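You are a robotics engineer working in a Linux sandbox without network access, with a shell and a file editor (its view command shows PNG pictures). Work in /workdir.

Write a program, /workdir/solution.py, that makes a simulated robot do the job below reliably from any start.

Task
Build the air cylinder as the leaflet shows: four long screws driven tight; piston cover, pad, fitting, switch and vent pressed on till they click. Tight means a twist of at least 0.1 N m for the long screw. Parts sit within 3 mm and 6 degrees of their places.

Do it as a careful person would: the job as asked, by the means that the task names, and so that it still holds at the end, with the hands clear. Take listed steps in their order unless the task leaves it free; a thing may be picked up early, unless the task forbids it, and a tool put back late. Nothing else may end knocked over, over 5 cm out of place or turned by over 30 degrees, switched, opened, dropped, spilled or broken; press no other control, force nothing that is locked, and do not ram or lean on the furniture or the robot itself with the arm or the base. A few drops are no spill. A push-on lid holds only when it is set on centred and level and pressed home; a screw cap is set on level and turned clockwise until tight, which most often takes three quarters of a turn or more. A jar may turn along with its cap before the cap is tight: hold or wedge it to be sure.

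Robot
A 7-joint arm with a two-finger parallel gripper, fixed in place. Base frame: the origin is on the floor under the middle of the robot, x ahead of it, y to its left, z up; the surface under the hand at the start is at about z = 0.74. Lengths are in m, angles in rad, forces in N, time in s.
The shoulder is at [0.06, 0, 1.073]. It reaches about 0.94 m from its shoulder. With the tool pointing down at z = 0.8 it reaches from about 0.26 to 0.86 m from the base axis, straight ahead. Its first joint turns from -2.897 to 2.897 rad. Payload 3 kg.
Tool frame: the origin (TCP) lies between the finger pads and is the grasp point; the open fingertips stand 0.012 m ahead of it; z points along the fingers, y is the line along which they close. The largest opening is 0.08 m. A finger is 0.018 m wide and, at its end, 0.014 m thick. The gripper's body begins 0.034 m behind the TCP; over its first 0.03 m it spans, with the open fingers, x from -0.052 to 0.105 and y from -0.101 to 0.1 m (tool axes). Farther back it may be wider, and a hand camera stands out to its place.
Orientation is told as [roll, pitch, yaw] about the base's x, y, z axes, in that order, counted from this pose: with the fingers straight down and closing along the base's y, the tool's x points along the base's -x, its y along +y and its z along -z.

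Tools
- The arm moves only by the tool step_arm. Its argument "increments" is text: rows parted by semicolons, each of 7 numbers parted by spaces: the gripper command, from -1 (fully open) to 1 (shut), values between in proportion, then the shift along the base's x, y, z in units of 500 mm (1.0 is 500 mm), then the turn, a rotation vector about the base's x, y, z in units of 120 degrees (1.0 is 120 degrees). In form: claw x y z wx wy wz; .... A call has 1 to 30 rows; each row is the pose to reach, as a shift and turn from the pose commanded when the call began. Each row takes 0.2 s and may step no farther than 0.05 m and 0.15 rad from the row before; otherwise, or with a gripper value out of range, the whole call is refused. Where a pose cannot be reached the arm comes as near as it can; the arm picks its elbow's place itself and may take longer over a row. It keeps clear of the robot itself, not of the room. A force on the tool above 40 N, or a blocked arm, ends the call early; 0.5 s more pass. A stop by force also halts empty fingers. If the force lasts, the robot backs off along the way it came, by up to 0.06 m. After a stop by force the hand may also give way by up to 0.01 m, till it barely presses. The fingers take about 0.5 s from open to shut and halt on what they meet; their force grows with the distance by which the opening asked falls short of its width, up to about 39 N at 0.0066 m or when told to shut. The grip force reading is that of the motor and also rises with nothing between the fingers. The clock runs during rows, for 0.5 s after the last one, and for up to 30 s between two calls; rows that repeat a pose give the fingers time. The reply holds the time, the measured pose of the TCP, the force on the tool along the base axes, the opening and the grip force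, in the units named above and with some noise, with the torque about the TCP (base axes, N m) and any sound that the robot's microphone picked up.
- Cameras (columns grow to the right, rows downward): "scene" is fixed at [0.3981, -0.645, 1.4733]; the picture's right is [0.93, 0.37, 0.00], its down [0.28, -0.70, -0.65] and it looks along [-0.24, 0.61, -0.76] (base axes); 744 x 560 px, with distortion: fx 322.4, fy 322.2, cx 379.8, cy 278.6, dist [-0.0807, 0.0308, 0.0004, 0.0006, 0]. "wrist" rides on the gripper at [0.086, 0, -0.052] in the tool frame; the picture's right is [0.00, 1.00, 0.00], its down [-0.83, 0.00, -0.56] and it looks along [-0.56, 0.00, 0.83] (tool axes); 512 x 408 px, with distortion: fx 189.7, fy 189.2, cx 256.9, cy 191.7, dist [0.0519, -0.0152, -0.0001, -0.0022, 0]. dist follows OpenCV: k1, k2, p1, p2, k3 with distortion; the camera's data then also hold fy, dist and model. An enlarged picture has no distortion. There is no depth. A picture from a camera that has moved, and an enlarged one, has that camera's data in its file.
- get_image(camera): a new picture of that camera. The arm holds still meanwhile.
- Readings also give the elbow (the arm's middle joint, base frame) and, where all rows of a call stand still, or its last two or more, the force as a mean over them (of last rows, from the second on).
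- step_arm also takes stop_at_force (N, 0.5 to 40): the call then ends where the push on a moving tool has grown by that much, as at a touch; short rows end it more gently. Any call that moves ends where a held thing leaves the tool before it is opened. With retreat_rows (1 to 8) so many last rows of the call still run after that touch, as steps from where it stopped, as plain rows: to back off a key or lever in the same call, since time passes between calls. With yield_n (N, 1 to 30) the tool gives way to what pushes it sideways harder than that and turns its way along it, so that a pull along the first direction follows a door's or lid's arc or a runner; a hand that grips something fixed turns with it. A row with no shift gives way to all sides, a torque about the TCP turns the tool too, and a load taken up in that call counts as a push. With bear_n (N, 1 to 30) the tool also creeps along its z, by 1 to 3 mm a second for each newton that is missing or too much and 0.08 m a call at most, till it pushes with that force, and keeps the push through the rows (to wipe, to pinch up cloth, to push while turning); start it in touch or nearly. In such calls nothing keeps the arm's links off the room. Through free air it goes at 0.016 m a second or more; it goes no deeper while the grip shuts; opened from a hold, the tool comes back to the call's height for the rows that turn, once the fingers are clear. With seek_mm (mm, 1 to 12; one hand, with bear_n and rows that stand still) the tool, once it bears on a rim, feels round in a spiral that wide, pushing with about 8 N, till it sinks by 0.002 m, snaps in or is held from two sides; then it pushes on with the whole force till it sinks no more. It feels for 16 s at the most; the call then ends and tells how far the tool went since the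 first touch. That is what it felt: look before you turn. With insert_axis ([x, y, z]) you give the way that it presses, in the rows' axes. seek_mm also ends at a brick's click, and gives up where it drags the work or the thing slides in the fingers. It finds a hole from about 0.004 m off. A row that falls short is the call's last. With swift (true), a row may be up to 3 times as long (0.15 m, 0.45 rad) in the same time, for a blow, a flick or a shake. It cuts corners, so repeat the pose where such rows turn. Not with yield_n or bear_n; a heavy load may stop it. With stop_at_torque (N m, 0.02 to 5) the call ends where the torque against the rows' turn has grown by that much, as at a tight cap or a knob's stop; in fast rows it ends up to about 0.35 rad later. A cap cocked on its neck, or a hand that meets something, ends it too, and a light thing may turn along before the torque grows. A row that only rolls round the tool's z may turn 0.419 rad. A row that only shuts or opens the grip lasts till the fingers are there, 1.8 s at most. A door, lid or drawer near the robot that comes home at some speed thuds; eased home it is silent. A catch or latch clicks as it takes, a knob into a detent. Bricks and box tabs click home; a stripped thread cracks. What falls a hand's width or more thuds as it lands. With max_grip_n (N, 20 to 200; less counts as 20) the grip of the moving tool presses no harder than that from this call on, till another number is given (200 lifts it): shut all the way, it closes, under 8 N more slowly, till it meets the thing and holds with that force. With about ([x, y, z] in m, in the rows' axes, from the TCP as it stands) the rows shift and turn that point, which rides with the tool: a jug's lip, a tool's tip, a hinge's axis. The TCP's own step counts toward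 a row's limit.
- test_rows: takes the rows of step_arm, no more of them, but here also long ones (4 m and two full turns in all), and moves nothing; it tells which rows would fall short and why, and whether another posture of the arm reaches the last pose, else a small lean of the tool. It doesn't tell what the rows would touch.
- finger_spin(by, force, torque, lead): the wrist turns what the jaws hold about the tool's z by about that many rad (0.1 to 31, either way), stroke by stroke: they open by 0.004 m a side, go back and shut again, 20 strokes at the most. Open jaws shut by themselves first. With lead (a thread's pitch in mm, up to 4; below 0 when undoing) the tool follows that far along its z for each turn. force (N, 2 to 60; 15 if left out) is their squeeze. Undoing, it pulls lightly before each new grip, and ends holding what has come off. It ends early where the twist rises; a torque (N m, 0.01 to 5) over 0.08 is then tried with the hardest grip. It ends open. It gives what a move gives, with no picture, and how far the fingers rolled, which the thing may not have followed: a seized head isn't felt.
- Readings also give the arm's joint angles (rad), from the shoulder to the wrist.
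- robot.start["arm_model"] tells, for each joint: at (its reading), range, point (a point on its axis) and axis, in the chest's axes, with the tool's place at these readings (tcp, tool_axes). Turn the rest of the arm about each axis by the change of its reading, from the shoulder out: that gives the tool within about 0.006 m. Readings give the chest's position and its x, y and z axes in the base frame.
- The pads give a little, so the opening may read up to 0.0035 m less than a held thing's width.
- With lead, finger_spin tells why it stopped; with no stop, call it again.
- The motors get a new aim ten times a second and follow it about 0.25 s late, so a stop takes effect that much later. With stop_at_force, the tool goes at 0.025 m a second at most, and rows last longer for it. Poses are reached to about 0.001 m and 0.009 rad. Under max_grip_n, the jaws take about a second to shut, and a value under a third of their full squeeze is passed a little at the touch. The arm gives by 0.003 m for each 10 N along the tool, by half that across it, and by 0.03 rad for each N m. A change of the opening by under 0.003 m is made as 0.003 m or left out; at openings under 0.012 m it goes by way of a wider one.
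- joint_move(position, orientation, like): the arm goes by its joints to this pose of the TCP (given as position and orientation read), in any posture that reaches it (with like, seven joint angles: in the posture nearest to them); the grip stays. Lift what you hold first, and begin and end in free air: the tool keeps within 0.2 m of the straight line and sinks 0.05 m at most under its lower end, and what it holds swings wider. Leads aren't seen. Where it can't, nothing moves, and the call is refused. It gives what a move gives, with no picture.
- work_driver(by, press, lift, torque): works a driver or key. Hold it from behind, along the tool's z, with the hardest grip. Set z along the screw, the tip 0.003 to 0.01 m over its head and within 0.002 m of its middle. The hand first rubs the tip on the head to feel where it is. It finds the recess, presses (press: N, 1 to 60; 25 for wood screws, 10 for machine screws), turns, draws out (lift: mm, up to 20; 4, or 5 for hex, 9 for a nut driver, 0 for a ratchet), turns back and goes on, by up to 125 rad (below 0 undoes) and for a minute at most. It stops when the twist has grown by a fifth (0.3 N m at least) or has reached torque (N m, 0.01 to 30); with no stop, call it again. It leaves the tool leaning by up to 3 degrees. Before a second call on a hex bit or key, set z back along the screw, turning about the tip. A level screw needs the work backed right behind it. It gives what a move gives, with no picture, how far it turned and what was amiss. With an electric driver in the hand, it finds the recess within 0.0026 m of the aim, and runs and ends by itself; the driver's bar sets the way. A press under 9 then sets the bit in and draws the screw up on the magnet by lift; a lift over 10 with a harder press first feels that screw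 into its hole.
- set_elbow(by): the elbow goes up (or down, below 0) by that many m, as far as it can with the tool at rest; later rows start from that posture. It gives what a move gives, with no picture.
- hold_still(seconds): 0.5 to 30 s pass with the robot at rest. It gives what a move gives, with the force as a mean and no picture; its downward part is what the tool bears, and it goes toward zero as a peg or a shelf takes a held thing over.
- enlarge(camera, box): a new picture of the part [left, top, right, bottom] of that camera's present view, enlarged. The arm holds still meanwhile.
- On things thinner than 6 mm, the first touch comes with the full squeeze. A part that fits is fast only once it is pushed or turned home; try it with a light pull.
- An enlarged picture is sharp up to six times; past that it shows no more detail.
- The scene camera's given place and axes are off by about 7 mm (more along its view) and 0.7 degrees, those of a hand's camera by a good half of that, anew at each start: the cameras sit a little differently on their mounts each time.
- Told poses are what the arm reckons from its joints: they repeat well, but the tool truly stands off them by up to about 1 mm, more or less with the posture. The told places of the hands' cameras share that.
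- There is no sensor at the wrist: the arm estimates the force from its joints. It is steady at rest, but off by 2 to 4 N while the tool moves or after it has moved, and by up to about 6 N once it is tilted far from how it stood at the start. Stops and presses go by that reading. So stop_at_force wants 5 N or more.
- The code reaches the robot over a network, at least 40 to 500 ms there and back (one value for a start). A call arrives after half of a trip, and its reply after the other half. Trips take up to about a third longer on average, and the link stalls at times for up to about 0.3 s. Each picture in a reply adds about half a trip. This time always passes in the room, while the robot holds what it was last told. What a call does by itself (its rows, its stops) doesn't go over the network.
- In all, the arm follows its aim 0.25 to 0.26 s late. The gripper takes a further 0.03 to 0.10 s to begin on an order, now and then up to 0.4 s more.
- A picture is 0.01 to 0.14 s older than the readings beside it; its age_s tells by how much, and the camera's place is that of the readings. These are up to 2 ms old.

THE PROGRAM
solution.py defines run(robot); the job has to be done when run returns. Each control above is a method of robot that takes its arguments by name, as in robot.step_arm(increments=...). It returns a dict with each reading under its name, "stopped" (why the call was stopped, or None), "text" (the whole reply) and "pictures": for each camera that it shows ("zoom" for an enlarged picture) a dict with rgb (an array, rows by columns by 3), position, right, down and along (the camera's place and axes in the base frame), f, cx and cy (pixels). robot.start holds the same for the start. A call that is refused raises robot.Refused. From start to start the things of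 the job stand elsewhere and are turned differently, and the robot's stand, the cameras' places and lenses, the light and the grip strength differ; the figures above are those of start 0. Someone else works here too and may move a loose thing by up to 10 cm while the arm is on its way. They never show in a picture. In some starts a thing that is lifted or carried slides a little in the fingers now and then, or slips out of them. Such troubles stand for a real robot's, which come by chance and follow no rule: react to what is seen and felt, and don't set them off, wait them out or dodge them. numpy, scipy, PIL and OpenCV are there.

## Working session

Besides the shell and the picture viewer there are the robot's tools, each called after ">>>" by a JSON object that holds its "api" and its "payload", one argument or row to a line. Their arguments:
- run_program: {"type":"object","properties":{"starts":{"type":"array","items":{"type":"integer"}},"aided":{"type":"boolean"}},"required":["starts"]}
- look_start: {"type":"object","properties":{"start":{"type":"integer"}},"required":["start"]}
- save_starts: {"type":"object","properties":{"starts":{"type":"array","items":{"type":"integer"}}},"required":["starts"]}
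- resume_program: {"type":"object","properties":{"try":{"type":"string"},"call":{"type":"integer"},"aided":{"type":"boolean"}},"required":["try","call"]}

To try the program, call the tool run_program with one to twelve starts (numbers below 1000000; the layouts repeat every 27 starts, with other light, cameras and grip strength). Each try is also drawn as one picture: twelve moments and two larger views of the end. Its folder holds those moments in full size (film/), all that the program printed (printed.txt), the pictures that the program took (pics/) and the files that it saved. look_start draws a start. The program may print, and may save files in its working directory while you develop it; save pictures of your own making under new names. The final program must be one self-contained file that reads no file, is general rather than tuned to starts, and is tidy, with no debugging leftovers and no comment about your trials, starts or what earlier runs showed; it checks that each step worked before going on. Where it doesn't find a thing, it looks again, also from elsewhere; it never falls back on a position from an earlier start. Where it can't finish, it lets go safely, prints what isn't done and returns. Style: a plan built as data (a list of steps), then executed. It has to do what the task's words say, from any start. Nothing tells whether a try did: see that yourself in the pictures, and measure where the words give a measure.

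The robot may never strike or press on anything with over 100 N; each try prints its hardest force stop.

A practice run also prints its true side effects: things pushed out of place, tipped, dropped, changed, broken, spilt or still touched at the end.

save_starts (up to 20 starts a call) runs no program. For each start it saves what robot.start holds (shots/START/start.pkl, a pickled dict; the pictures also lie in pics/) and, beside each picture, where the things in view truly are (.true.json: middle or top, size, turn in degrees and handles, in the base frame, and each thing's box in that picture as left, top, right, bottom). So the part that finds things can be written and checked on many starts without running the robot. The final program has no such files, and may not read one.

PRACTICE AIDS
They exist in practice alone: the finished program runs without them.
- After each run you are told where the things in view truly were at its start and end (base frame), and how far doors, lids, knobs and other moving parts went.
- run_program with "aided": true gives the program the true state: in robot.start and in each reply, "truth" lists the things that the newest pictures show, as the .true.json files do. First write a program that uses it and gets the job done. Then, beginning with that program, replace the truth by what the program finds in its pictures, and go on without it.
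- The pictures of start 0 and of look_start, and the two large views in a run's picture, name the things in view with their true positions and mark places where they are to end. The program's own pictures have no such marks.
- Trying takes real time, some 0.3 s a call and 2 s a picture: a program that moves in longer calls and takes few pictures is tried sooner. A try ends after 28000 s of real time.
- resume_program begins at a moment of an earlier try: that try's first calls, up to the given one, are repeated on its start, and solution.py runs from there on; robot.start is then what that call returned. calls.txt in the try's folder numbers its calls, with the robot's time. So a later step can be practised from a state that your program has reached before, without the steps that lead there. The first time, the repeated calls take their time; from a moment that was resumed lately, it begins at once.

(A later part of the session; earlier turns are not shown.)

>>> {"api": "run_program", "payload": {
  "starts": [216,217,218,219,220,221,222,223,224,225,234,238]
}}

```text
start 216: the program ran to its end; ended at 991 s after 558 calls; force stops 0; side effects: none; picture: runs/041_start216/film.png
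truly, at the start (base frame, m): piston rod middle [0.41, 0.489, 0.818], turned -143.0 degrees; piston seal middle [0.687, 0.413, 0.744], turned -152.0 degrees; magnet ring middle [0.313, 0.529, 0.744], turned 25.0 degrees; piston seal middle [0.456, 0.416, 0.744], turned 70.0 degrees; return spring middle [0.333, 0.467, 0.76], turned -177.0 degrees; bumper ring middle [0.62, 0.429, 0.744], turned -141.0 degrees; barrel gasket middle [0.378, 0.333, 0.758], turned -56.0 degrees; cylinder barrel middle [0.711, -0.038, 0.79], turned -29.0 degrees; front cap middle [0.503, 0.265, 0.755], turned -61.0 degrees; rod bush middle [0.626, 0.155, 0.751], turned -103.0 degrees; wiper ring middle [0.717, 0.045, 0.744], turned 130.0 degrees; piston cover middle [0.431, 0.674, 0.744], turned 36.0 degrees; stopper pad middle [0.902, -0.092, 0.751], turned -88.0 degrees; air fitting middle [0.218, 0.532, 0.748], turned 149.0 degrees; vent filter middle [0.697, 0.308, 0.748], turned 112.0 degrees; piston switch middle [0.537, 0.465, 0.775], turned -48.0 degrees
truly, at the end (base frame, m): cylinder barrel middle [0.611, 0.286, 0.828], turned -1.0 degrees; front cap middle [0.623, 0.297, 0.884], turned -45.0 degrees; rod bush middle [0.612, 0.286, 0.89], turned -14.0 degrees; wiper ring middle [0.612, 0.286, 0.905], turned 111.0 degrees; stopper pad middle [0.612, 0.286, 0.93], turned -130.0 degrees; air fitting middle [0.648, 0.249, 0.781], turned -135.0 degrees; vent filter middle [0.644, 0.318, 0.906], turned -76.0 degrees; piston switch middle [0.576, 0.322, 0.787], turned 135.0 degrees; long screw middle [0.612, 0.316, 0.833], turned -73.0 degrees; long screw middle [0.582, 0.286, 0.833], turned 155.0 degrees; long screw middle [0.641, 0.286, 0.833], turned -87.0 degrees; long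 screw middle [0.612, 0.257, 0.833], turned -40.0 degrees; electric cross screwdriver middle [0.849, 0.191, 0.899], turned -50.0 degrees; way bar (green end pushed in: it drives in; red: o middle [0.845, 0.187, 0.849], slid to 0.005 (shut -0.005, open 0.005); leaflet middle [0.833, 0.485, 0.873], turned -50.0 degrees; electric cross screwdriver shaft middle [0.848, 0.189, 0.795], turned to -9109.3 degrees (shut 0.0, open 360.0)
truly, parts that move: way bar (green end pushed in: it drives in; red: o slides from -5 (shut) to 5 (open) mm: 5 at the start, 5 to 5 on the way, 5 at the end; electric cross screwdriver shaft turns from 0 (shut) to 360 (open) degrees: -9109.3 at the start, -9109.3 to -9109.3 on the way, -9109.3 at the end
While trying to put the front cap in its place: things about the front cap are not where they were.
While trying to put the front cap in its place: things about the front cap are not where they were.
While trying to put the front cap in its place: things about the front cap are not where they were.
While trying to put the front cap in its place: things about the front cap are not where they were.
real 2231 s {'joint_move': [73.0, 249.0], 'enlarge': [140.0, 214.0], 'step_arm': [345.0, 1186.0]} cpu 235

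start 217: the program ran to its end; ended at 3148 s after 1195 calls; force stops 0; side effects: none; picture: runs/041_start217/film.png
truly, at the start (base frame, m): piston rod middle [0.098, 0.759, 0.818], turned 143.0 degrees; piston seal middle [0.236, 0.459, 0.744], turned -65.0 degrees; magnet ring middle [0.436, 0.679, 0.744], turned -134.0 degrees; piston seal middle [-0.005, 0.74, 0.744], turned -111.0 degrees; return spring middle [0.159, 0.681, 0.76], turned 139.0 degrees; bumper ring middle [0.084, 0.669, 0.744], turned 0.0 degrees; barrel gasket middle [0.226, 0.575, 0.758], turned -71.0 degrees; cylinder barrel middle [0.553, 0.519, 0.79], turned -112.0 degrees; front cap middle [0.318, 0.408, 0.752], turned -35.0 degrees; rod bush middle [0.645, 0.203, 0.751], turned 38.0 degrees; wiper ring middle [0.366, 0.279, 0.744], turned -173.0 degrees; piston cover middle [0.151, 0.615, 0.744], turned 62.0 degrees; stopper pad middle [0.548, 0.225, 0.751], turned 2.0 degrees; air fitting middle [0.455, 0.591, 0.748], turned 137.0 degrees; vent filter middle [0.324, 0.594, 0.748], turned 127.0 degrees; piston switch middle [0.274, 0.709, 0.775], turned -75.0 degrees
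truly, at the end (base frame, m): piston rod middle [0.399, 0.499, 0.852], turned 116.0 degrees; barrel gasket middle [0.4, 0.498, 0.776], turned -64.0 degrees; cylinder barrel middle [0.399, 0.498, 0.828], turned -95.0 degrees; front cap middle [0.41, 0.509, 0.884], turned -45.0 degrees; rod bush middle [0.363, 0.67, 0.75], turned 15.0 degrees; wiper ring middle [0.366, 0.279, 0.744], turned -173.0 degrees; stopper pad middle [0.548, 0.225, 0.751], turned 2.0 degrees; vent filter middle [0.324, 0.594, 0.748], turned 127.0 degrees; piston switch middle [0.364, 0.534, 0.787], turned -45.0 degrees; long screw middle [0.429, 0.499, 0.833], turned -121.0 degrees; long screw middle [0.4, 0.469, 0.833], turned -30.0 degrees; long screw middle [0.4, 0.528, 0.833], turned -36.0 degrees; long screw middle [0.37, 0.499, 0.833], turned -87.0 degrees; parts block middle [0.255, 0.781, 0.751], turned -75.0 degrees; gasket rest middle [0.226, 0.575, 0.748], turned -71.0 degrees; leaflet middle [0.561, 0.761, 0.873], turned -45.0 degrees
While trying to put the bush in its place: the bush has gone astray.
While trying to put the bush in its place: the hand cannot get at the bush.
While trying to put the bush in its place: the hand cannot get at the bush.
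While trying to put the bush in its place: the hand cannot get at the bush.
While trying to put the bush in its place: the hand cannot get at the bush.
While trying to put the bush in its place: the hand cannot get at the bush.
While trying to put the bush in its place: the hand cannot get at the bush.
While trying to put the bush in its place: the hand cannot get at the bush.
While trying to put the bush in its place: the hand cannot get at the bush.
While trying to put the bush in its place: the hand cannot get at the bush.
EXC Traceback (most recent call last):
  File "solution.py", line 2675, in run
    job.do(step)
    ~~~~~~^^^^^^
  File "solution.py", line 2589, in do
    raise DeadEnd(f"could not {step}")
<run_path>.DeadEnd: could not put the bush in its place

real 7415 s {'joint_move': [105.0, 422.0], 'enlarge': [288.0, 377.0], 'step_arm': [802.0, 2595.0]} cpu 3671

start 218: the program ran to its end; ended at 1339 s after 646 calls; force stops 0; side effects: none; picture: runs/041_start218/film.png
truly, at the start (base frame, m): piston rod middle [0.214, 0.53, 0.753], turned 119.0 degrees; piston seal middle [0.417, 0.365, 0.744], turned -125.0 degrees; magnet ring middle [0.198, 0.614, 0.744], turned 63.0 degrees; piston seal middle [0.521, 0.525, 0.744], turned 136.0 degrees; return spring middle [0.323, 0.717, 0.76], turned -81.0 degrees; bumper ring middle [0.263, 0.442, 0.744], turned 12.0 degrees; barrel gasket middle [0.355, 0.414, 0.758], turned -47.0 degrees; cylinder barrel middle [0.482, 0.244, 0.79], turned 93.0 degrees; front cap middle [0.607, 0.084, 0.752], turned 136.0 degrees; rod bush middle [0.615, 0.44, 0.751], turned -30.0 degrees; wiper ring middle [0.811, -0.045, 0.744], turned 118.0 degrees; piston cover middle [0.139, 0.511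, 0.744], turned -136.0 degrees; stopper pad middle [0.715, 0.307, 0.751], turned 137.0 degrees; air fitting middle [0.305, 0.524, 0.748], turned -39.0 degrees; vent filter middle [0.54, 0.648, 0.748], turned -15.0 degrees; piston switch middle [0.42, 0.526, 0.775], turned -42.0 degrees
truly, at the end (base frame, m): piston rod middle [0.541, 0.357, 0.852], turned -86.0 degrees; barrel gasket middle [0.541, 0.357, 0.776], turned -71.0 degrees; cylinder barrel middle [0.541, 0.357, 0.828], turned 90.0 degrees; front cap middle [0.552, 0.368, 0.884], turned -45.0 degrees; rod bush middle [0.541, 0.357, 0.89], turned 109.0 degrees; wiper ring middle [0.542, 0.358, 0.917], turned -162.0 degrees; stopper pad middle [0.715, 0.307, 0.751], turned 137.0 degrees; air fitting middle [0.578, 0.32, 0.781], turned 88.0 degrees; vent filter middle [0.474, 0.624, 0.748], turned -17.0 degrees; piston switch middle [0.506, 0.392, 0.787], turned 135.0 degrees; long screw middle [0.511, 0.357, 0.833], turned -79.0 degrees; long screw middle [0.541, 0.327, 0.833], turned -63.0 degrees; long screw middle [0.571, 0.357, 0.833], turned -102.0 degrees; long screw middle [0.541, 0.387, 0.833], turned -162.0 degrees; parts block middle [0.365, 0.577, 0.751], turned -42.0 degrees; leaflet middle [0.683, 0.648, 0.873], turned -55.0 degrees
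While trying to put the wiper in its place: the wiper has gone astray.
EXC olution.py", line 2333, in put
    transfer = job.fetch(self.kind, seat)
  File "solution.py", line 2532, in fetch
    self.find(kind)
    ~~~~~~~~~^^^^^^
  File "solution.py", line 2500, in find
    raise DeadEnd(f"the {kind.name} is not to be seen")
<run_path>.DeadEnd: the wiper is not to be seen

real 2502 s {'joint_move': [151.0, 492.0], 'enlarge': [209.0, 352.0], 'step_arm': [286.0, 1047.0]} cpu 294

start 219: the program ran to its end; ended at 1137 s after 632 calls; force stops 0; side effects: none; picture: runs/041_start219/film.png
truly, at the start (base frame, m): piston rod middle [0.748, 0.532, 0.754], turned -82.0 degrees; piston seal middle [0.627, 0.514, 0.744], turned -2.0 degrees; magnet ring middle [0.531, 0.14, 0.744], turned 76.0 degrees; piston seal middle [0.598, 0.341, 0.744], turned -105.0 degrees; return spring middle [0.531, 0.293, 0.76], turned -104.0 degrees; bumper ring middle [0.411, 0.35, 0.744], turned 113.0 degrees; barrel gasket middle [0.469, 0.231, 0.758], turned -56.0 degrees; cylinder barrel middle [0.614, 0.045, 0.79], turned -176.0 degrees; front cap middle [0.735, -0.075, 0.753], turned -148.0 degrees; rod bush middle [0.932, -0.165, 0.751], turned -6.0 degrees; piston cover middle [0.308, 0.321, 0.744], turned -21.0 degrees; stopper pad middle [0.837, -0.202, 0.751], turned 142.0 degrees; air fitting middle [0.274, 0.499, 0.748], turned -143.0 degrees; vent filter middle [0.36, 0.477, 0.748], turned -91.0 degrees; piston switch middle [0.499, 0.361, 0.775], turned -55.0 degrees; long screw middle [0.792, -0.01, 0.815], turned -44.0 degrees
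truly, at the end (base frame, m): piston rod middle [0.647, 0.18, 0.852], turned -42.0 degrees; piston seal middle [0.647, 0.18, 0.801], turned -20.0 degrees; magnet ring middle [0.531, 0.14, 0.744], turned 76.0 degrees; piston seal middle [0.647, 0.18, 0.793], turned -122.0 degrees; return spring middle [0.531, 0.293, 0.76], turned -104.0 degrees; bumper ring middle [0.411, 0.35, 0.744], turned 113.0 degrees; barrel gasket middle [0.647, 0.18, 0.776], turned -60.0 degrees; cylinder barrel middle [0.36, 0.632, 0.79], turned -96.0 degrees; front cap middle [0.556, 0.523, 0.752], turned 0.0 degrees; rod bush middle [0.932, -0.165, 0.751], turned -6.0 degrees; wiper ring middle [0.758, -0.093, 0.744], turned 31.0 degrees; piston cover middle [0.308, 0.321, 0.744], turned -21.0 degrees; stopper pad middle [0.837, -0.202, 0.751], turned 142.0 degrees; air fitting middle [0.684, 0.144, 0.781], turned 76.0 degrees; vent filter middle [0.308, 0.433, 0.748], turned -92.0 degrees; piston switch middle [0.612, 0.216, 0.787], turned 135.0 degrees
While trying to put the seal in its place: the seal has gone astray.
While trying to put the seal in its place: the seal has gone astray.
While trying to put the seal in its place: the hand cannot get at the seal.
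While trying to put the seal in its place: the hand cannot get at the seal.
While trying to put the seal in its place: the hand cannot get at the seal.
While trying to put the seal in its place: the hand cannot get at the seal.
While trying to put the seal in its place: the hand cannot get at the seal.
While trying to put the seal in its place: the hand cannot get at the seal.
While trying to put the seal in its place: the hand cannot get at the seal.
While trying to put the seal in its place: the hand cannot get at the seal.
EXC Traceback (most recent call last):
  File "solution.py", line 2675, in run
    job.do(step)
    ~~~~~~^^^^^^
  File "solution.py", line 2589, in do
    raise DeadEnd(f"could not {step}")
<run_path>.DeadEnd: could not put the seal in its place

real 2107 s {'joint_move': [230.0, 621.0], 'enlarge': [251.0, 345.0], 'step_arm': [150.0, 372.0]} cpu 418

start 220: the program ran to its end; ended at 958 s after 556 calls; force stops 0; side effects: none; picture: runs/041_start220/film.png
truly, at the start (base frame, m): piston rod middle [0.427, 0.562, 0.818], turned 165.0 degrees; piston seal middle [0.6, 0.322, 0.744], turned 70.0 degrees; magnet ring middle [0.231, 0.431, 0.744], turned -41.0 degrees; piston seal middle [0.327, 0.818, 0.744], turned 50.0 degrees; return spring middle [0.067, 0.602, 0.76], turned -47.0 degrees; bumper ring middle [0.35, 0.72, 0.744], turned 15.0 degrees; barrel gasket middle [0.338, 0.429, 0.758], turned -22.0 degrees; cylinder barrel middle [0.642, 0.386, 0.79], turned 56.0 degrees; front cap middle [0.485, 0.201, 0.753], turned 88.0 degrees; rod bush middle [0.672, -0.024, 0.751], turned 115.0 degrees; wiper ring middle [0.719, 0.3, 0.744], turned 67.0 degrees; piston cover middle [0.362, 0.628, 0.744],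 turned 48.0 degrees; stopper pad middle [0.577, 0.051, 0.751], turned -125.0 degrees; air fitting middle [0.521, 0.455, 0.748], turned 3.0 degrees; vent filter middle [0.188, 0.537, 0.748], turned 11.0 degrees; piston switch middle [0.301, 0.524, 0.775], turned -53.0 degrees
truly, at the end (base frame, m): barrel gasket middle [0.471, 0.357, 0.776], turned -33.0 degrees; cylinder barrel middle [0.471, 0.357, 0.828], turned 67.0 degrees; front cap middle [0.481, 0.368, 0.884], turned -46.0 degrees; stopper pad middle [0.471, 0.357, 0.93], turned -116.0 degrees; air fitting middle [0.507, 0.32, 0.781], turned -120.0 degrees; vent filter middle [0.503, 0.389, 0.906], turned 106.0 degrees; piston switch middle [0.435, 0.392, 0.787], turned -45.0 degrees; long screw middle [0.5, 0.357, 0.833], turned -126.0 degrees; long screw middle [0.47, 0.327, 0.833], turned -100.0 degrees; long screw middle [0.47, 0.387, 0.833], turned 16.0 degrees; long screw middle [0.441, 0.357, 0.833], turned -62.0 degrees; electric cross screwdriver middle [0.661, 0.237, 0.899], turned -46.0 degrees; way bar (green end pushed in: it drives in; red: o middle [0.657, 0.234, 0.848], slid to 0.005 (shut -0.005, open 0.005); electric cross screwdriver shaft middle [0.66, 0.238, 0.795], turned to -9088.3 degrees (shut 0.0, open 360.0); leaflet middle [0.702, 0.554, 0.873], turned -42.0 degrees; gasket rest middle [0.338, 0.429, 0.748], turned -22.0 degrees
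truly, parts that move: way bar (green end pushed in: it drives in; red: o slides from -5 (shut) to 5 (open) mm: 5 at the start, 5 to 5 on the way, 5 at the end; electric cross screwdriver shaft turns from 0 (shut) to 360 (open) degrees: -9088.3 at the start, -9088.3 to -9088.3 on the way, -9088.3 at the end
While trying to put the rod in its place: the rod has gone astray.
real 2032 s {'joint_move': [71.0, 263.0], 'enlarge': [138.0, 208.0], 'step_arm': [347.0, 1068.0]} cpu 183

start 221: the program ran to its end; ended at 975 s after 603 calls; force stops 0; side effects: none; picture: runs/041_start221/film.png
truly, at the start (base frame, m): piston rod middle [0.357, 0.463, 0.753], turned -104.0 degrees; piston seal middle [0.299, 0.421, 0.744], turned -166.0 degrees; magnet ring middle [0.462, 0.361, 0.744], turned 5.0 degrees; piston seal middle [0.242, 0.495, 0.744], turned -114.0 degrees; return spring middle [0.218, 0.6, 0.76], turned 139.0 degrees; bumper ring middle [0.431, 0.09, 0.744], turned 55.0 degrees; barrel gasket middle [0.392, 0.297, 0.758], turned -9.0 degrees; cylinder barrel middle [0.672, 0.265, 0.79], turned 19.0 degrees; front cap middle [0.627, 0.107, 0.758], turned -123.0 degrees; rod bush middle [0.471, 0.133, 0.751], turned -117.0 degrees; wiper ring middle [0.686, 0.161, 0.744], turned 109.0 degrees; piston cover middle [0.205, 0.351, 0.744], turned -132.0 degrees; stopper pad middle [0.935, -0.126, 0.751], turned 80.0 degrees; air fitting middle [0.335, 0.6, 0.748], turned -26.0 degrees; vent filter middle [0.191, 0.436, 0.748], turned 109.0 degrees; piston switch middle [0.502, 0.438, 0.775], turned -44.0 degrees
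truly, at the end (base frame, m): piston rod middle [0.541, 0.216, 0.852], turned -27.0 degrees; cylinder barrel middle [0.541, 0.215, 0.828], turned 24.0 degrees; front cap middle [0.552, 0.226, 0.884], turned -45.0 degrees; rod bush middle [0.541, 0.216, 0.89], turned -87.0 degrees; wiper ring middle [0.541, 0.216, 0.905], turned 127.0 degrees; stopper pad middle [0.541, 0.216, 0.93], turned 114.0 degrees; air fitting middle [0.578, 0.179, 0.781], turned -121.0 degrees; vent filter middle [0.573, 0.248, 0.906], turned 14.0 degrees; piston switch middle [0.506, 0.251, 0.787], turned -45.0 degrees; long screw middle [0.541, 0.245, 0.833], turned -15.0 degrees; long screw middle [0.511, 0.216, 0.833], turned -61.0 degrees; long screw middle [0.541, 0.186, 0.833], turned -10.0 degrees; long screw middle [0.571, 0.216, 0.833], turned -74.0 degrees; leaflet middle [0.676, 0.479, 0.873], turned -46.0 degrees; gasket rest middle [0.392, 0.297, 0.748], turned -9.0 degrees; cap rest middle [0.605, 0.045, 0.746], turned -46.0 degrees
real 2096 s {'joint_move': [71.0, 259.0], 'enlarge': [145.0, 204.0], 'step_arm': [387.0, 1174.0]} cpu 177

start 222: the program ran to its end; ended at 899 s after 500 calls; force stops 0; side effects: none; picture: runs/041_start222/film.png
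truly, at the start (base frame, m): piston rod middle [0.134, 0.591, 0.818], turned -13.0 degrees; piston seal middle [-0.142, 0.647, 0.744], turned 77.0 degrees; magnet ring middle [0.05, 0.455, 0.744], turned -89.0 degrees; piston seal middle [0.308, 0.42, 0.744], turned 21.0 degrees; return spring middle [0.081, 0.554, 0.76], turned 17.0 degrees; bumper ring middle [-0.129, 0.583, 0.744], turned -134.0 degrees; barrel gasket middle [0.158, 0.476, 0.758], turned -26.0 degrees; cylinder barrel middle [0.357, 0.731, 0.79], turned -130.0 degrees; front cap middle [0.426, 0.458, 0.754], turned 26.0 degrees; rod bush middle [0.711, 0.464, 0.751], turned -63.0 degrees; wiper ring middle [0.603, 0.486, 0.744], turned 76.0 degrees; piston cover middle [0.19, 0.697, 0.744], turned 141.0 degrees; stopper pad middle [0.549, 0.463, 0.751], turned -175.0 degrees; air fitting middle [0.035, 0.48, 0.748], turned 32.0 degrees; vent filter middle [-0.043, 0.577, 0.748], turned 17.0 degrees; piston switch middle [0.103, 0.664, 0.775], turned -2.0 degrees
truly, at the end (base frame, m): barrel gasket middle [0.28, 0.585, 0.776], turned -30.0 degrees; cylinder barrel middle [0.28, 0.585, 0.828], turned -123.0 degrees; front cap middle [0.28, 0.6, 0.884], turned 0.0 degrees; rod bush middle [0.28, 0.585, 0.89], turned -53.0 degrees; stopper pad middle [0.28, 0.585, 0.93], turned -128.0 degrees; air fitting middle [0.332, 0.585, 0.781], turned -30.0 degrees; vent filter middle [0.28, 0.631, 0.906], turned 151.0 degrees; piston switch middle [0.23, 0.585, 0.787], turned -179.0 degrees; long screw middle [0.259, 0.606, 0.833], turned -12.0 degrees; long screw middle [0.259, 0.564, 0.833], turned -38.0 degrees; long screw middle [0.301, 0.564, 0.833], turned 3.0 degrees; long screw middle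 [0.301, 0.606, 0.833], turned -52.0 degrees; electric cross screwdriver middle [0.551, 0.713, 0.899], turned -6.0 degrees; way bar (green end pushed in: it drives in; red: o middle [0.55, 0.707, 0.849], slid to 0.005 (shut -0.005, open 0.005); leaflet middle [0.285, 0.91, 0.873], turned 0.0 degrees; gasket rest middle [0.158, 0.476, 0.748], turned -26.0 degrees
truly, parts that move: way bar (green end pushed in: it drives in; red: o slides from -5 (shut) to 5 (open) mm: 5 at the start, 5 to 5 on the way, 5 at the end
real 1932 s {'joint_move': [65.0, 219.0], 'enlarge': [127.0, 205.0], 'step_arm': [308.0, 1051.0]} cpu 155

start 223: the program ran to its end; ended at 828 s after 495 calls; force stops 0; side effects: none; picture: runs/041_start223/film.png
truly, at the start (base frame, m): piston rod middle [0.577, 0.189, 0.818], turned 105.0 degrees; piston seal middle [0.599, -0.022, 0.744], turned -167.0 degrees; magnet ring middle [0.52, -0.217, 0.744], turned 9.0 degrees; piston seal middle [0.863, 0.259, 0.744], turned -128.0 degrees; return spring middle [0.788, 0.17, 0.76], turned 109.0 degrees; bumper ring middle [0.572, 0.088, 0.744], turned 107.0 degrees; barrel gasket middle [0.516, -0.005, 0.758], turned -75.0 degrees; cylinder barrel middle [0.596, -0.637, 0.79], turned -92.0 degrees; front cap middle [0.641, -0.312, 0.756], turned 156.0 degrees; rod bush middle [0.484, -0.637, 0.751], turned -90.0 degrees; wiper ring middle [0.773, -0.294, 0.744], turned 6.0 degrees; piston cover middle [0.521, 0.259, 0.744], turned -77.0 degrees; stopper pad middle [0.507, -0.469, 0.751], turned 46.0 degrees; air fitting middle [0.539, -0.095, 0.748], turned 127.0 degrees; vent filter middle [0.643, -0.031, 0.748], turned -5.0 degrees; piston switch middle [0.699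, -0.006, 0.775], turned -92.0 degrees
truly, at the end (base frame, m): piston rod middle [0.635, -0.18, 0.852], turned 70.0 degrees; barrel gasket middle [0.635, -0.18, 0.776], turned -89.0 degrees; cylinder barrel middle [0.635, -0.18, 0.828], turned -28.0 degrees; front cap middle [0.65, -0.18, 0.884], turned -90.0 degrees; rod bush middle [0.635, -0.18, 0.89], turned -24.0 degrees; wiper ring middle [0.635, -0.18, 0.905], turned 108.0 degrees; stopper pad middle [0.635, -0.18, 0.93], turned 47.0 degrees; air fitting middle [0.635, -0.232, 0.781], turned -134.0 degrees; vent filter middle [0.681, -0.18, 0.906], turned -61.0 degrees; piston switch middle [0.635, -0.13, 0.787], turned 90.0 degrees; long screw middle [0.614, -0.159, 0.833], turned -141.0 degrees; long screw middle [0.656, -0.159, 0.833], turned -67.0 degrees; long screw middle [0.614, -0.201, 0.833], turned -83.0 degrees; long screw middle [0.656, -0.201, 0.833], turned -142.0 degrees; leaflet middle [0.922, -0.053, 0.873], turned -91.0 degrees; electric cross screwdriver middle [0.799, -0.482, 0.899], turned -89.0 degrees
While trying to put the bush in its place: things about the bush are not where they were.
real 1791 s {'joint_move': [68.0, 242.0], 'enlarge': [129.0, 205.0], 'step_arm': [298.0, 930.0]} cpu 146

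start 224: the program ran to its end; ended at 902 s after 504 calls; force stops 0; side effects: none; picture: runs/041_start224/film.png
truly, at the start (base frame, m): piston rod middle [0.456, 0.575, 0.818], turned -148.0 degrees; piston seal middle [0.391, 0.544, 0.744], turned -60.0 degrees; magnet ring middle [0.069, 0.686, 0.744], turned -33.0 degrees; piston seal middle [0.162, 0.571, 0.744], turned -178.0 degrees; return spring middle [0.068, 0.793, 0.76], turned 65.0 degrees; bumper ring middle [0.207, 0.629, 0.744], turned -108.0 degrees; barrel gasket middle [0.301, 0.507, 0.758], turned -47.0 degrees; cylinder barrel middle [0.544, 0.53, 0.79], turned -48.0 degrees; front cap middle [0.393, 0.344, 0.752], turned 172.0 degrees; rod bush middle [0.538, 0.146, 0.751], turned -37.0 degrees; wiper ring middle [0.59, 0.445, 0.744], turned -60.0 degrees; piston cover middle [0.123, 0.724, 0.744], turned -75.0 degrees; stopper pad middle [0.731, 0.01, 0.751], turned 69.0 degrees; air fitting middle [0.246, 0.591, 0.748], turned -126.0 degrees; vent filter middle [0.192, 0.551, 0.748], turned -99.0 degrees; piston switch middle [0.364, 0.633, 0.775], turned -55.0 degrees
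truly, at the end (base frame, m): piston rod middle [0.47, 0.428, 0.852], turned -159.0 degrees; cylinder barrel middle [0.47, 0.428, 0.828], turned -51.0 degrees; front cap middle [0.481, 0.438, 0.884], turned -45.0 degrees; rod bush middle [0.47, 0.428, 0.89], turned -24.0 degrees; wiper ring middle [0.47, 0.428, 0.905], turned -55.0 degrees; stopper pad middle [0.47, 0.428, 0.93], turned 129.0 degrees; air fitting middle [0.507, 0.391, 0.781], turned -90.0 degrees; vent filter middle [0.503, 0.46, 0.906], turned -15.0 degrees; piston switch middle [0.435, 0.463, 0.787], turned -45.0 degrees; long screw middle [0.5, 0.428, 0.833], turned -123.0 degrees; long screw middle [0.47, 0.398, 0.833], turned -172.0 degrees; long screw middle [0.441, 0.428, 0.833], turned -99.0 degrees; long screw middle [0.47, 0.457, 0.833], turned -78.0 degrees; electric cross screwdriver middle [0.719, 0.279, 0.899], turned -52.0 degrees; leaflet middle [0.687, 0.645, 0.873], turned -55.0 degrees; way bar (green end pushed in: it drives in; red: o middle [0.714, 0.276, 0.849], slid to 0.005 (shut -0.005, open 0.005)
truly, parts that move: way bar (green end pushed in: it drives in; red: o slides from -5 (shut) to 5 (open) mm: 5 at the start, 5 to 5 on the way, 5 at the end
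While trying to put the seal in its place: things about the seal are not where they were.
While trying to put the seal in its place: the seal has gone astray.
real 1974 s {'joint_move': [67.0, 242.0], 'enlarge': [131.0, 226.0], 'step_arm': [306.0, 1063.0]} cpu 155

start 225: the program ran to its end; ended at 946 s after 549 calls; force stops 0; side effects: none; picture: runs/041_start225/film.png
truly, at the start (base frame, m): piston rod middle [0.298, 0.433, 0.818], turned 166.0 degrees; piston seal middle [0.398, 0.182, 0.744], turned 67.0 degrees; magnet ring middle [0.119, 0.405, 0.744], turned 49.0 degrees; piston seal middle [0.187, 0.375, 0.744], turned 19.0 degrees; return spring middle [0.101, 0.476, 0.76], turned -69.0 degrees; bumper ring middle [0.479, 0.423, 0.744], turned 97.0 degrees; barrel gasket middle [0.299, 0.318, 0.758], turned -43.0 degrees; cylinder barrel middle [0.542, 0.383, 0.79], turned -153.0 degrees; front cap middle [0.437, 0.176, 0.753], turned 57.0 degrees; rod bush middle [0.653, 0.255, 0.751], turned -155.0 degrees; wiper ring middle [0.808, -0.132, 0.744], turned -72.0 degrees; piston cover middle [0.086, 0.551, 0.744], turned 71.0 degrees; stopper pad middle [0.618, -0.026, 0.751], turned -132.0 degrees; air fitting middle [0.174, 0.518, 0.748], turned 14.0 degrees; vent filter middle [0.203, 0.642, 0.748], turned 133.0 degrees; piston switch middle [0.38, 0.492, 0.775], turned -38.0 degrees
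truly, at the end (base frame, m): piston rod middle [0.47, 0.287, 0.852], turned 134.0 degrees; barrel gasket middle [0.47, 0.286, 0.776], turned -96.0 degrees; cylinder barrel middle [0.47, 0.286, 0.828], turned -147.0 degrees; front cap middle [0.481, 0.297, 0.884], turned -45.0 degrees; rod bush middle [0.47, 0.287, 0.89], turned -119.0 degrees; wiper ring middle [0.47, 0.287, 0.905], turned -17.0 degrees; stopper pad middle [0.47, 0.287, 0.93], turned -35.0 degrees; air fitting middle [0.507, 0.25, 0.781], turned -102.0 degrees; vent filter middle [0.503, 0.319, 0.906], turned 2.0 degrees; piston switch middle [0.435, 0.322, 0.787], turned -45.0 degrees; long screw middle [0.47, 0.257, 0.833], turned -44.0 degrees; long screw middle [0.441, 0.286, 0.833], turned -99.0 degrees; long screw middle [0.47, 0.316, 0.833], turned -41.0 degrees; long screw middle [0.5, 0.286, 0.833], turned -84.0 degrees; leaflet middle [0.653, 0.534, 0.873], turned -49.0 degrees; cap rest middle [0.534, 0.117, 0.746], turned -45.0 degrees
While trying to move aside the parts that would be hard to get at: things about the front cap are not where they were.
While trying to put the front cap in its place: things about the front cap are not where they were.
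While trying to put the front cap in its place: things about the front cap are not where they were.
While trying to put the front cap in its place: things about the front cap are not where they were.
While trying to put the front cap in its place: things about the front cap are not where they were.
real 2077 s {'joint_move': [73.0, 277.0], 'enlarge': [141.0, 208.0], 'step_arm': [335.0, 1036.0]} cpu 219

start 234: the program ran to its end; ended at 856 s after 574 calls; force stops 0; side effects: none; picture: runs/041_start234/film.png
truly, at the start (base frame, m): piston rod middle [0.207, 0.455, 0.818], turned -21.0 degrees; piston seal middle [0.16, 0.562, 0.744], turned -164.0 degrees; magnet ring middle [0.398, 0.317, 0.744], turned 109.0 degrees; piston seal middle [0.193, 0.494, 0.744], turned 57.0 degrees; return spring middle [0.132, 0.62, 0.76], turned -54.0 degrees; bumper ring middle [0.23, 0.698, 0.744], turned -168.0 degrees; barrel gasket middle [0.349, 0.385, 0.758], turned -42.0 degrees; cylinder barrel middle [0.446, 0.269, 0.79], turned 136.0 degrees; front cap middle [0.637, 0.379, 0.755], turned -167.0 degrees; rod bush middle [0.629, 0.097, 0.751], turned 180.0 degrees; wiper ring middle [0.744, -0.004, 0.744], turned 145.0 degrees; piston cover middle [0.284, 0.427, 0.744], turned -141.0 degrees; stopper pad middle [0.886, 0.13, 0.751], turned 72.0 degrees; air fitting middle [0.405, 0.654, 0.748], turned 112.0 degrees; vent filter middle [0.257, 0.526, 0.748], turned 83.0 degrees; piston switch middle [0.379, 0.497, 0.775], turned -44.0 degrees
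truly, at the end (base frame, m): cylinder barrel middle [0.541, 0.357, 0.828], turned 138.0 degrees; front cap middle [0.552, 0.368, 0.884], turned -45.0 degrees; rod bush middle [0.541, 0.357, 0.89], turned -146.0 degrees; wiper ring middle [0.541, 0.357, 0.905], turned 161.0 degrees; stopper pad middle [0.541, 0.357, 0.93], turned 49.0 degrees; air fitting middle [0.578, 0.32, 0.781], turned -75.0 degrees; vent filter middle [0.573, 0.389, 0.906], turned 106.0 degrees; piston switch middle [0.506, 0.392, 0.787], turned -45.0 degrees; long screw middle [0.541, 0.327, 0.833], turned -38.0 degrees; long screw middle [0.571, 0.357, 0.833], turned -96.0 degrees; long screw middle [0.541, 0.387, 0.833], turned -42.0 degrees; long screw middle [0.511, 0.357, 0.833], turned -100.0 degrees; leaflet middle [0.756, 0.582, 0.873], turned -41.0 degrees; electric cross screwdriver middle [0.866, 0.266, 0.899], turned -39.0 degrees; cap rest middle [0.605, 0.187, 0.746], turned -45.0 degrees; gasket rest middle [0.349, 0.385, 0.748], turned -42.0 degrees
While trying to put the pad in its place: the hand cannot get at the pad.
real 1920 s {'joint_move': [71.0, 240.0], 'enlarge': [140.0, 192.0], 'step_arm': [362.0, 1008.0]} cpu 180

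start 238: the program ran to its end; ended at 2268 s after 1119 calls; force stops 0; side effects: none; picture: runs/041_start238/film.png
truly, at the start (base frame, m): piston rod middle [0.472, 0.421, 0.753], turned 52.0 degrees; piston seal middle [0.522, 0.072, 0.744], turned -66.0 degrees; magnet ring middle [0.638, 0.408, 0.744], turned 121.0 degrees; piston seal middle [0.144, 0.534, 0.744], turned 127.0 degrees; return spring middle [0.242, 0.518, 0.76], turned -37.0 degrees; bumper ring middle [0.515, 0.164, 0.744], turned 20.0 degrees; barrel gasket middle [0.445, 0.218, 0.758], turned -32.0 degrees; cylinder barrel middle [0.701, 0.33, 0.79], turned 115.0 degrees; front cap middle [0.585, 0.118, 0.753], turned 123.0 degrees; rod bush middle [0.725, 0.171, 0.751], turned -159.0 degrees; wiper ring middle [0.647, -0.03, 0.744], turned 56.0 degrees; piston cover middle [0.396, 0.643, 0.744], turned -66.0 degrees; stopper pad middle [0.932, -0.115, 0.751], turned -152.0 degrees; air fitting middle [0.164, 0.561, 0.748], turned 93.0 degrees; vent filter middle [0.618, 0.371, 0.748], turned -127.0 degrees; piston switch middle [0.419, 0.379, 0.775], turned -57.0 degrees
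truly, at the end (base frame, m): barrel gasket middle [0.576, 0.251, 0.776], turned -32.0 degrees; cylinder barrel middle [0.576, 0.251, 0.828], turned 137.0 degrees; front cap middle [0.587, 0.262, 0.884], turned -45.0 degrees; rod bush middle [0.576, 0.251, 0.89], turned -26.0 degrees; wiper ring middle [0.576, 0.251, 0.905], turned 56.0 degrees; stopper pad middle [0.576, 0.251, 0.93], turned -114.0 degrees; air fitting middle [0.613, 0.214, 0.781], turned 76.0 degrees; vent filter middle [0.609, 0.283, 0.906], turned 112.0 degrees; piston switch middle [0.541, 0.286, 0.787], turned 135.0 degrees; long screw middle [0.547, 0.251, 0.833], turned -97.0 degrees; long screw middle [0.576, 0.281, 0.833], turned -27.0 degrees; long screw middle [0.576, 0.221, 0.833], turned -41.0 degrees; long screw middle [0.606, 0.251, 0.833], turned -66.0 degrees; electric cross screwdriver middle [0.871, 0.161, 0.899], turned -66.0 degrees; gasket rest middle [0.445, 0.218, 0.748], turned -32.0 degrees; way bar (green end pushed in: it drives in; red: o middle [0.865, 0.159, 0.849], slid to 0.005 (shut -0.005, open 0.005)
truly, parts that move: way bar (green end pushed in: it drives in; red: o slides from -5 (shut) to 5 (open) mm: 5 at the start, 5 to 5 on the way, 5 at the end
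While trying to move aside the parts that would be hard to get at: things about the vent are not where they were.
While trying to put the pad in its place: the pad has gone astray.
While trying to put the pad in its place: the pad does not go in.
While trying to put the pad in its place: the pad does not go in.
While trying to put the pad in its place: the pad does not go in.
While trying to put the pad in its place: the pad does not go in.
While trying to put the pad in its place: the pad has gone astray.
While trying to put the pad in its place: the pad does not go in.
While trying to put the pad in its place: the pad has gone astray.
real 6788 s {'joint_move': [123.0, 434.0], 'enlarge': [272.0, 337.0], 'step_arm': [723.0, 5283.0]} cpu 370
```

```bash
cd /workdir; grep -n 'STATE' runs/041_start217/log.txt | tail -3; awk '/STATE 26/{f=1} f' runs/041_start217/log.txt | grep -v 'step_arm: stopped=stopped in row .*changed' | cut -c1-170 | head -120
```

```text
325: 608.2 == STATE 24 call 371 real 1439: drive a long screw tight
333: 627.7 == STATE 25 call 382 real 1494: put the electric driver back in its rack
340: 643.2 == STATE 26 call 394 real 1528: put the bush in its place
 643.2 == STATE 26 call 394 real 1528: put the bush in its place
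 643.2 rehearsed bush cost=[0.07 0.86]
 643.2 plan bush cost=[0.07 0.86] fall=8.00 tilt=[0.00 -0.00]
 646.7   confirm bush score=0.37 shift=[-0.33 0.60 -0.01]
 648.7   confirm bush score=0.34 shift=[-0.09 -0.09 0.24] #76
 652.8 grip bush short=0.22 opening=28.30 width=30.00
 656.9    joint_move: stopped=the held thing left the tool; the commanded pose is now the  F=[-1.70 0.20 3.20] heard=thud
 656.9 TROUBLE the bush has gone astray 
 661.7   found bush score=0.42 at=[417.18 583.63 750.51]
 661.7 making room for bush 
 661.7 Drag bush cost=6.03 opening=80.00 tilt=-20.00
 673.7   confirm bush score=0.36 shift=[-0.26 -0.30 0.06]
 676.5   nearby bush here=0.24 there=0.23 shift=[0.44 -0.38 0.13]
 676.5   confirm bush score=0.24 shift=[0.38 -0.18 0.23] #77
 686.2 bearing force=[-0.70 -1.60 9.10]
 689.2 dragged bush height=-1.27 push=7.90 force=[0.20 -2.10 7.10] went=[-10.80 57.00 -0.60]
 690.7   confirm bush score=0.37 shift=[-0.13 -2.70 0.20]
 690.7 making room for bush 
 690.7 Drag bush cost=0.52 opening=16.50 tilt=10.00
 725.9   confirm bush score=0.36 shift=[-0.11 -0.23 -0.00]
 728.1   confirm bush score=0.37 shift=[-0.06 0.10 0.11] #78
 736.4 bearing force=[-1.00 -2.20 8.60]
 738.7 dragged bush height=-0.51 push=8.10 force=[4.40 -1.60 8.80] went=[-17.60 33.30 0.20]
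 740.2   confirm bush score=0.38 shift=[-0.87 0.64 0.02]
 740.2 making room for bush 
 740.2 Drag bush cost=0.04 opening=16.50 tilt=0.00
 774.2   confirm bush score=0.36 shift=[-0.34 0.27 -0.02]
 776.2   confirm bush score=0.32 shift=[0.38 0.27 -0.00] #79
 783.4 bearing force=[-1.60 -3.00 7.80]
 784.8 dragged bush height=-0.65 push=7.10 force=[-0.80 -2.50 2.30] went=[-7.50 6.40 0.00]
 786.4   confirm bush score=0.31 shift=[6.74 -3.31 0.05]
 786.4 making room for bush 
 786.4 Drag bush cost=0.04 opening=16.50 tilt=0.00
 818.7   confirm bush score=0.42 shift=[-0.06 -0.27 0.00]
 820.7   confirm bush score=0.32 shift=[0.08 0.26 0.01] #80
 827.1 bearing force=[1.60 -1.60 5.70]
 828.6 dragged bush height=-0.54 push=4.90 force=[2.60 -1.80 6.00] went=[-18.50 6.40 -0.10]
 830.1   confirm bush score=0.36 shift=[0.96 0.31 -0.01]
 830.1 making room for bush 
 830.1 Drag bush cost=0.04 opening=16.50 tilt=0.00
 862.8   confirm bush score=0.44 shift=[-0.19 -0.47 -0.01]
 864.6   confirm bush score=0.29 shift=[-0.07 0.47 -0.00] #81
 872.0 bearing force=[-0.70 -2.40 8.20]
 873.5 dragged bush height=-0.68 push=7.40 force=[3.20 0.60 6.00] went=[-9.80 -16.30 -0.10]
 875.2   confirm bush score=0.34 shift=[1.62 2.38 0.07]
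 875.2 making room for bush 
 875.2 Drag bush cost=0.03 opening=16.50 tilt=0.00
 907.7   confirm vent score=0.38 shift=[0.27 0.21 0.41]
 907.7   confirm bush score=0.41 shift=[-0.04 -0.42 -0.01]
 909.9   confirm bush score=0.31 shift=[0.01 0.44 -0.04] #82
 918.1 bearing force=[-2.20 -2.70 9.10]
 919.6 dragged bush height=-0.56 push=9.20 force=[-3.00 -2.30 9.90] went=[14.10 12.70 -0.10]
 921.1   confirm bush score=0.35 shift=[-0.46 -0.78 0.01]
 921.1 rehearsed bush cost=NONE
 926.7   confirm bush score=0.43 shift=[-0.36 -0.29 -0.05] #83
 926.7 TROUBLE the hand cannot get at the bush 
 926.7 making room for bush 
 926.7 Drag bush cost=0.04 opening=16.50 tilt=0.00
 959.1   confirm vent score=0.36 shift=[0.13 -0.01 0.00]
 959.1   confirm bush score=0.42 shift=[0.48 0.04 0.01]
 961.3   confirm bush score=0.30 shift=[-0.43 0.23 0.03] #84
 969.2 bearing force=[-1.00 -2.60 9.10]
 970.7 dragged bush height=-0.59 push=8.60 force=[1.80 0.70 8.10] went=[-14.20 -12.20 -0.10]
 972.2   confirm bush score=0.33 shift=[3.83 3.47 0.06]
 972.2 making room for bush 
 972.2 Drag bush cost=0.03 opening=16.50 tilt=0.00
1005.0   confirm vent score=0.37 shift=[0.18 0.04 -0.00]
1005.0   confirm bush score=0.42 shift=[0.42 -0.19 0.00]
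1007.2   confirm bush score=0.31 shift=[-0.29 0.10 0.01] #85
1014.4 bearing force=[1.20 -3.10 8.20]
1015.9 dragged bush height=-0.95 push=6.50 force=[-2.00 -3.70 8.70] went=[15.10 13.10 0.20]
1017.4   confirm bush score=0.37 shift=[-0.45 -0.11 0.01]
1017.4 making room for bush 
1017.4 Drag bush cost=0.09 opening=16.50 tilt=0.00
1050.7   confirm bush score=0.43 shift=[-0.11 -0.13 -0.00]
1052.7   confirm bush score=0.32 shift=[0.06 0.31 -0.03] #86
1060.2 bearing force=[-0.10 -0.80 7.90]
1061.6 dragged bush height=-0.67 push=7.00 force=[1.80 0.40 6.90] went=[-15.10 -13.00 -0.10]
1063.3   confirm bush score=0.33 shift=[1.88 1.51 0.00]
1063.3 making room for bush 
1063.3 Drag bush cost=0.03 opening=16.50 tilt=0.00
1096.4   confirm vent score=0.38 shift=[-0.13 -0.11 0.00]
1096.4   confirm bush score=0.43 shift=[0.12 -0.03 0.01]
1098.6   confirm bush score=0.34 shift=[-0.25 0.19 -0.03] #87
1106.4 bearing force=[0.10 -4.00 9.20]
1107.9 dragged bush height=-0.70 push=8.60 force=[-1.30 -3.40 7.20] went=[17.40 7.50 0.10]
1109.6   confirm bush score=0.37 shift=[-1.22 -0.15 0.01]
1109.6 making room for bush 
1109.6 Drag bush cost=0.07 opening=16.50 tilt=0.00
1142.5   confirm vent score=0.39 shift=[-0.23 0.04 0.00]
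1142.5   confirm bush score=0.44 shift=[-0.06 -0.43 -0.00]
1144.6   confirm bush score=0.33 shift=[-0.07 0.33 -0.02] #88
1152.0 bearing force=[-0.50 -1.60 6.20]
1153.4 dragged bush height=-0.65 push=4.90 force=[2.40 -0.30 5.70] went=[-17.90 -7.00 0.10]
1154.9   confirm bush score=0.35 shift=[0.83 1.24 0.04]
1154.9 making room for bush 
1154.9 Drag bush cost=0.03 opening=16.50 tilt=0.00
1187.8   confirm vent score=0.38 shift=[0.37 0.24 -0.00]
1187.8   confirm bush score=0.41 shift=[0.42 -0.26 0.01]
1190.0   confirm bush score=0.32 shift=[-0.31 0.12 -0.01] #89
1197.7 bearing force=[0.10 -2.40 9.10]
1199.3 dragged bush height=-0.62 push=8.10 force=[-0.30 -2.30 7.40] went=[18.40 7.30 -0.10]
1200.8   confirm bush score=0.37 shift=[-1.88 -0.23 0.03]
1200.8 rehearsed bush cost=NONE
1207.0   confirm bush score=0.44 shift=[-0.17 -0.17 -0.04] #90
1207.0 TROUBLE the hand cannot get at the bush 
1207.0 making room for bush 
1207.0 Drag bush cost=0.06 opening=16.50 tilt=0.00
1238.9   confirm vent score=0.41 shift=[-0.76 0.12 -0.01]
1238.9   confirm bush score=0.35 shift=[-0.15 -0.10 -0.03]
1241.0   confirm bush score=0.29 shift=[0.23 0.21 -0.15] #91
1247.4 bearing force=[-0.90 -3.50 7.10]
1248.8 dragged bush height=-0.50 push=7.00 force=[1.60 -0.90 7.30] went=[-15.00 -13.00 0.10]
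1250.3   confirm bush score=0.33 shift=[2.04 2.81 0.04]
1250.3 making room for bush 
1250.3 Drag bush cost=0.05 opening=16.50 tilt=0.00
1283.0   confirm vent score=0.43 shift=[0.24 -0.25 -0.01]
1283.0   confirm bush score=0.44 shift=[-0.16 -0.42 -0.00]
1285.0   confirm bush score=0.32 shift=[0.19 0.28 0.10] #92
1292.3 bearing force=[0.60 -2.80 6.40]
```

```bash
cd /workdir; awk '/STATE 27/{f=1} f' runs/041_start218/log.txt | grep -v 'step_arm: stopped=stopped in row .*changed' | cut -c1-200 | head -60; echo; echo ------219; awk '/STATE 7 /{f=1} f' runs/041_start219/log.txt | grep -v 'step_arm: stopped=stopped in row .*changed\|  confirm' | cut -c1-200 | head -80
```

```text
 887.9 == STATE 27 call 438 real 1867: put the wiper in its place
 887.9 rehearsed wiper cost=[0.11 0.76]
 887.9 plan wiper cost=[0.11 0.76] fall=4.80 tilt=[-0.00 0.01]
 896.1   confirm wiper score=0.50 shift=[0.25 -0.07 0.01]
 899.0   confirm wiper score=0.34 shift=[-0.03 0.14 0.21] #81
 904.5 grip wiper short=0.87 opening=24.60 width=26.00
 912.7   holds fits=[0.53 0.51 0.50 0.47 0.46 0.45]
 912.7 aim support=0.53 moved=[0.67 -0.28 0.72] turned=0.38 shift=[0.41 0.40 0.21] #82
 916.7   holds fits=[0.48 0.47 0.43 0.40 0.37 0.35]
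 916.7 aim support=0.48 moved=[0.79 -0.24 0.66] turned=0.39 shift=[0.24 0.05 0.68] #83
 925.0 lowered short=8.46 fall=4.80 force=[-1.60 0.10 0.50]
 928.4 locate wiper score=0.15 off=[0.00 0.00 0.00] lean=0.01 yaw=0.00 shift=[0.48 0.68 -0.28] #84
 928.4 locate wiper score=0.15 off=[0.00 0.00 0.00] lean=0.01 yaw=0.00 shift=[0.46 0.57 -0.27] #85
 935.9 touch height=13.99 fall=0.00 force=[-0.10 0.00 3.00]
 937.7 locate wiper score=0.15 off=[0.00 0.00 0.00] lean=0.01 yaw=0.00 shift=[0.63 0.47 -0.25] #86
 937.7 TROUBLE the wiper has gone astray 
1338.5 Traceback (most recent call last):
  File "solution.py", line 2675, in run
    job.do(step)
    ~~~~~~^^^^^^
  File "solution.py", line 2584, in do
    return step.run(self)
           ~~~~~~~~^^^^^^
  File "solution.py", line 2324, in run
    job.surveyor.built.append(self.put(job, self.seat(job)))
                              ~~~~~~~~^^^^^^^^^^^^^^^^^^^^^
  File "solution.py", line 2333, in put
    transfer = job.fetch(self.kind, seat)
  File "solution.py", line 2532, in fetch
    self.find(kind)
    ~~~~~~~~~^^^^^^
  File "solution.py", line 2500, in find
    raise DeadEnd(f"the {kind.name} is not to be seen")
<run_path>.DeadEnd: the wiper is not to be seen


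------219
 306.9 == STATE 7 call 164 real 763: put the rod in its place
 306.9 rehearsed rod cost=[0.25 0.51]
 306.9 plan rod cost=[0.25 0.51] fall=0.00 tilt=[4.50 -90.01]
 321.9 grip rod short=0.29 opening=15.50 width=16.00
 330.5   holds fits=[0.54 0.52 0.51 0.30 0.46 0.39]
 330.5 aim support=0.54 moved=[1.04 -0.05 -0.51] turned=0.22 shift=[0.00 0.00 0.00] #17
 332.5   holds fits=[0.58 0.58 0.57 0.54 0.15 0.34]
 332.5 aim support=0.58 moved=[2.34 -0.07 -0.49] turned=0.39 shift=[0.00 0.00 0.00] #18
 334.3 lowered short=0.68 fall=0.00 force=[-5.00 -2.40 7.20]
 336.8 locate rod score=0.35 off=[-0.06 -0.07 0.38] lean=0.30 yaw=0.00 shift=[0.00 0.00 0.00] #19
 336.8 == STATE 8 call 183 real 819: put the seal in its place
 336.8 rehearsed seal cost=[0.04 3.31]
 336.8 plan seal cost=[0.04 3.31] fall=110.25 tilt=[10.00 10.01]
 350.9 grip seal short=-0.45 opening=37.20 width=39.30
 354.5   holds fits=[0.74 0.72 0.71 0.69 0.67 0.67]
 354.5 aim support=0.74 moved=[-1.23 -0.21 1.93] turned=0.12 shift=[0.35 0.10 -0.30] #21
 357.3   holds fits=[0.76 0.75 0.73 0.70 0.68 0.68]
 357.3 aim support=0.76 moved=[-1.26 -0.20 1.98] turned=0.09 shift=[0.24 0.05 -0.58] #22
 360.5 lowered short=0.07 fall=110.25 force=[0.80 1.10 2.00]
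 361.6    step_arm: stopped=None F=[0.80 1.10 2.00] heard=thud
 363.1 locate seal score=0.22 off=[0.30 1.20 12.90] lean=0.70 yaw=0.00 shift=[0.07 -0.19 -1.24] #23
 363.1 locate seal score=0.27 off=[-0.44 0.80 16.00] lean=0.78 yaw=0.00 shift=[0.05 -0.17 -0.54] #24
 379.8 touch height=5.89 fall=5.41 force=[1.90 3.30 3.00]
 381.8 locate seal score=0.15 off=[0.00 0.00 0.00] lean=0.02 yaw=0.00 shift=[-0.18 0.02 0.25] #25
 381.8 TROUBLE the seal has gone astray 
 409.5 rehearsed seal cost=[0.11 3.34]
 409.5 plan seal cost=[0.11 3.34] fall=111.30 tilt=[-0.00 0.01]
 420.1 grip seal short=-0.05 opening=38.20 width=39.30
 424.6   holds fits=[0.77 0.75 0.73 0.70 0.68 0.65]
 424.6 aim support=0.77 moved=[-0.12 -0.26 -0.46] turned=0.39 shift=[0.33 -0.06 -0.34] #27
 427.3   holds fits=[0.77 0.76 0.74 0.71 0.69 0.66]
 427.3 aim support=0.77 moved=[-0.12 -0.26 -0.43] turned=0.39 shift=[0.24 -0.10 -0.20] #28
 430.5 lowered short=0.81 fall=111.30 force=[-0.60 0.60 2.60]
 433.3 locate seal score=0.26 off=[-0.03 -0.15 3.20] lean=0.31 yaw=0.00 shift=[0.00 -0.40 -1.24] #29
 433.3 locate seal score=0.31 off=[-0.51 0.27 19.62] lean=0.71 yaw=0.00 shift=[0.33 -0.29 -0.44] #30
 450.7 touch height=8.09 fall=5.41 force=[0.90 3.20 2.90]
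 452.9 locate seal score=0.15 off=[0.00 0.00 0.00] lean=0.02 yaw=0.00 shift=[-0.06 -0.11 0.16] #31
 452.9 TROUBLE the seal has gone astray 
 474.4   found seal score=0.24 at=[660.41 175.18 793.58]
 474.4 making room for seal 
 474.4 Transfer barrel cost=0.00 opening=62.00 tilt=0.00
 479.2   nearby seal here=0.22 there=0.28 shift=[-10.78 10.15 0.27]
 486.5 grip barrel short=-0.56 opening=46.90 width=48.00
 498.3 rehearsed seal cost=NONE
 504.0   nearby seal here=0.21 there=0.22 shift=[-13.95 5.86 0.18]
 504.0 TROUBLE the hand cannot get at the seal 
 586.4   found seal score=0.22 at=[660.03 187.61 793.79]
 586.4 rehearsed seal cost=NONE
 591.4   nearby seal here=0.23 there=0.21 shift=[-14.37 -6.23 -0.08]
 591.4 TROUBLE the hand cannot get at the seal 
 621.2   found seal score=0.25 at=[659.48 189.11 793.71]
 621.2 rehearsed seal cost=NONE
 626.0   nearby seal here=0.22 there=0.22 shift=[-10.16 -15.93 0.04]
 626.0 TROUBLE the hand cannot get at the seal 
 748.4   found seal score=0.24 at=[636.70 169.70 793.78]
 748.4 rehearsed seal cost=NONE
 753.3   nearby seal here=0.22 there=0.24 shift=[2.25 -3.23 -0.10]
 753.3 TROUBLE the hand cannot get at the seal 
 825.8   found seal score=0.22 at=[659.06 171.64 793.50]
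 825.8 rehearsed seal cost=NONE
 830.6   nearby seal here=0.23 there=0.24 shift=[-13.23 12.02 0.29]
 830.6 TROUBLE the hand cannot get at the seal 
 860.9   found seal score=0.23 at=[638.03 166.84 793.79]
 860.9 rehearsed seal cost=NONE
 865.8   nearby seal here=0.23 there=0.23 shift=[9.36 12.70 -0.03]
 865.8 TROUBLE the hand cannot get at the seal 
1003.8 Transfer front cap cost=1.82 opening=69.60 tilt=-27.49
1019.1 grip front cap short=0.25 opening=57.80 width=57.60
1088.5   found seal score=0.22 at=[649.65 172.52 793.67]
1088.5 rehearsed seal cost=NONE
1093.4   nearby seal here=0.23 there=0.22 shift=[11.08 16.75 0.14]
1093.4 TROUBLE the hand cannot get at the seal 
1131.3   found seal score=0.24 at=[660.73 184.18 793.87]
1131.3 rehearsed seal cost=NONE
1137.0   nearby seal here=0.19 there=0.23 shift=[1.52 -8.85 -0.14]
1137.0 TROUBLE the hand cannot get at the seal 
1137.0 Traceback (most recent call last):
  File "solution.py", line 2675, in run
    job.do(step)
    ~~~~~~^^^^^^
```

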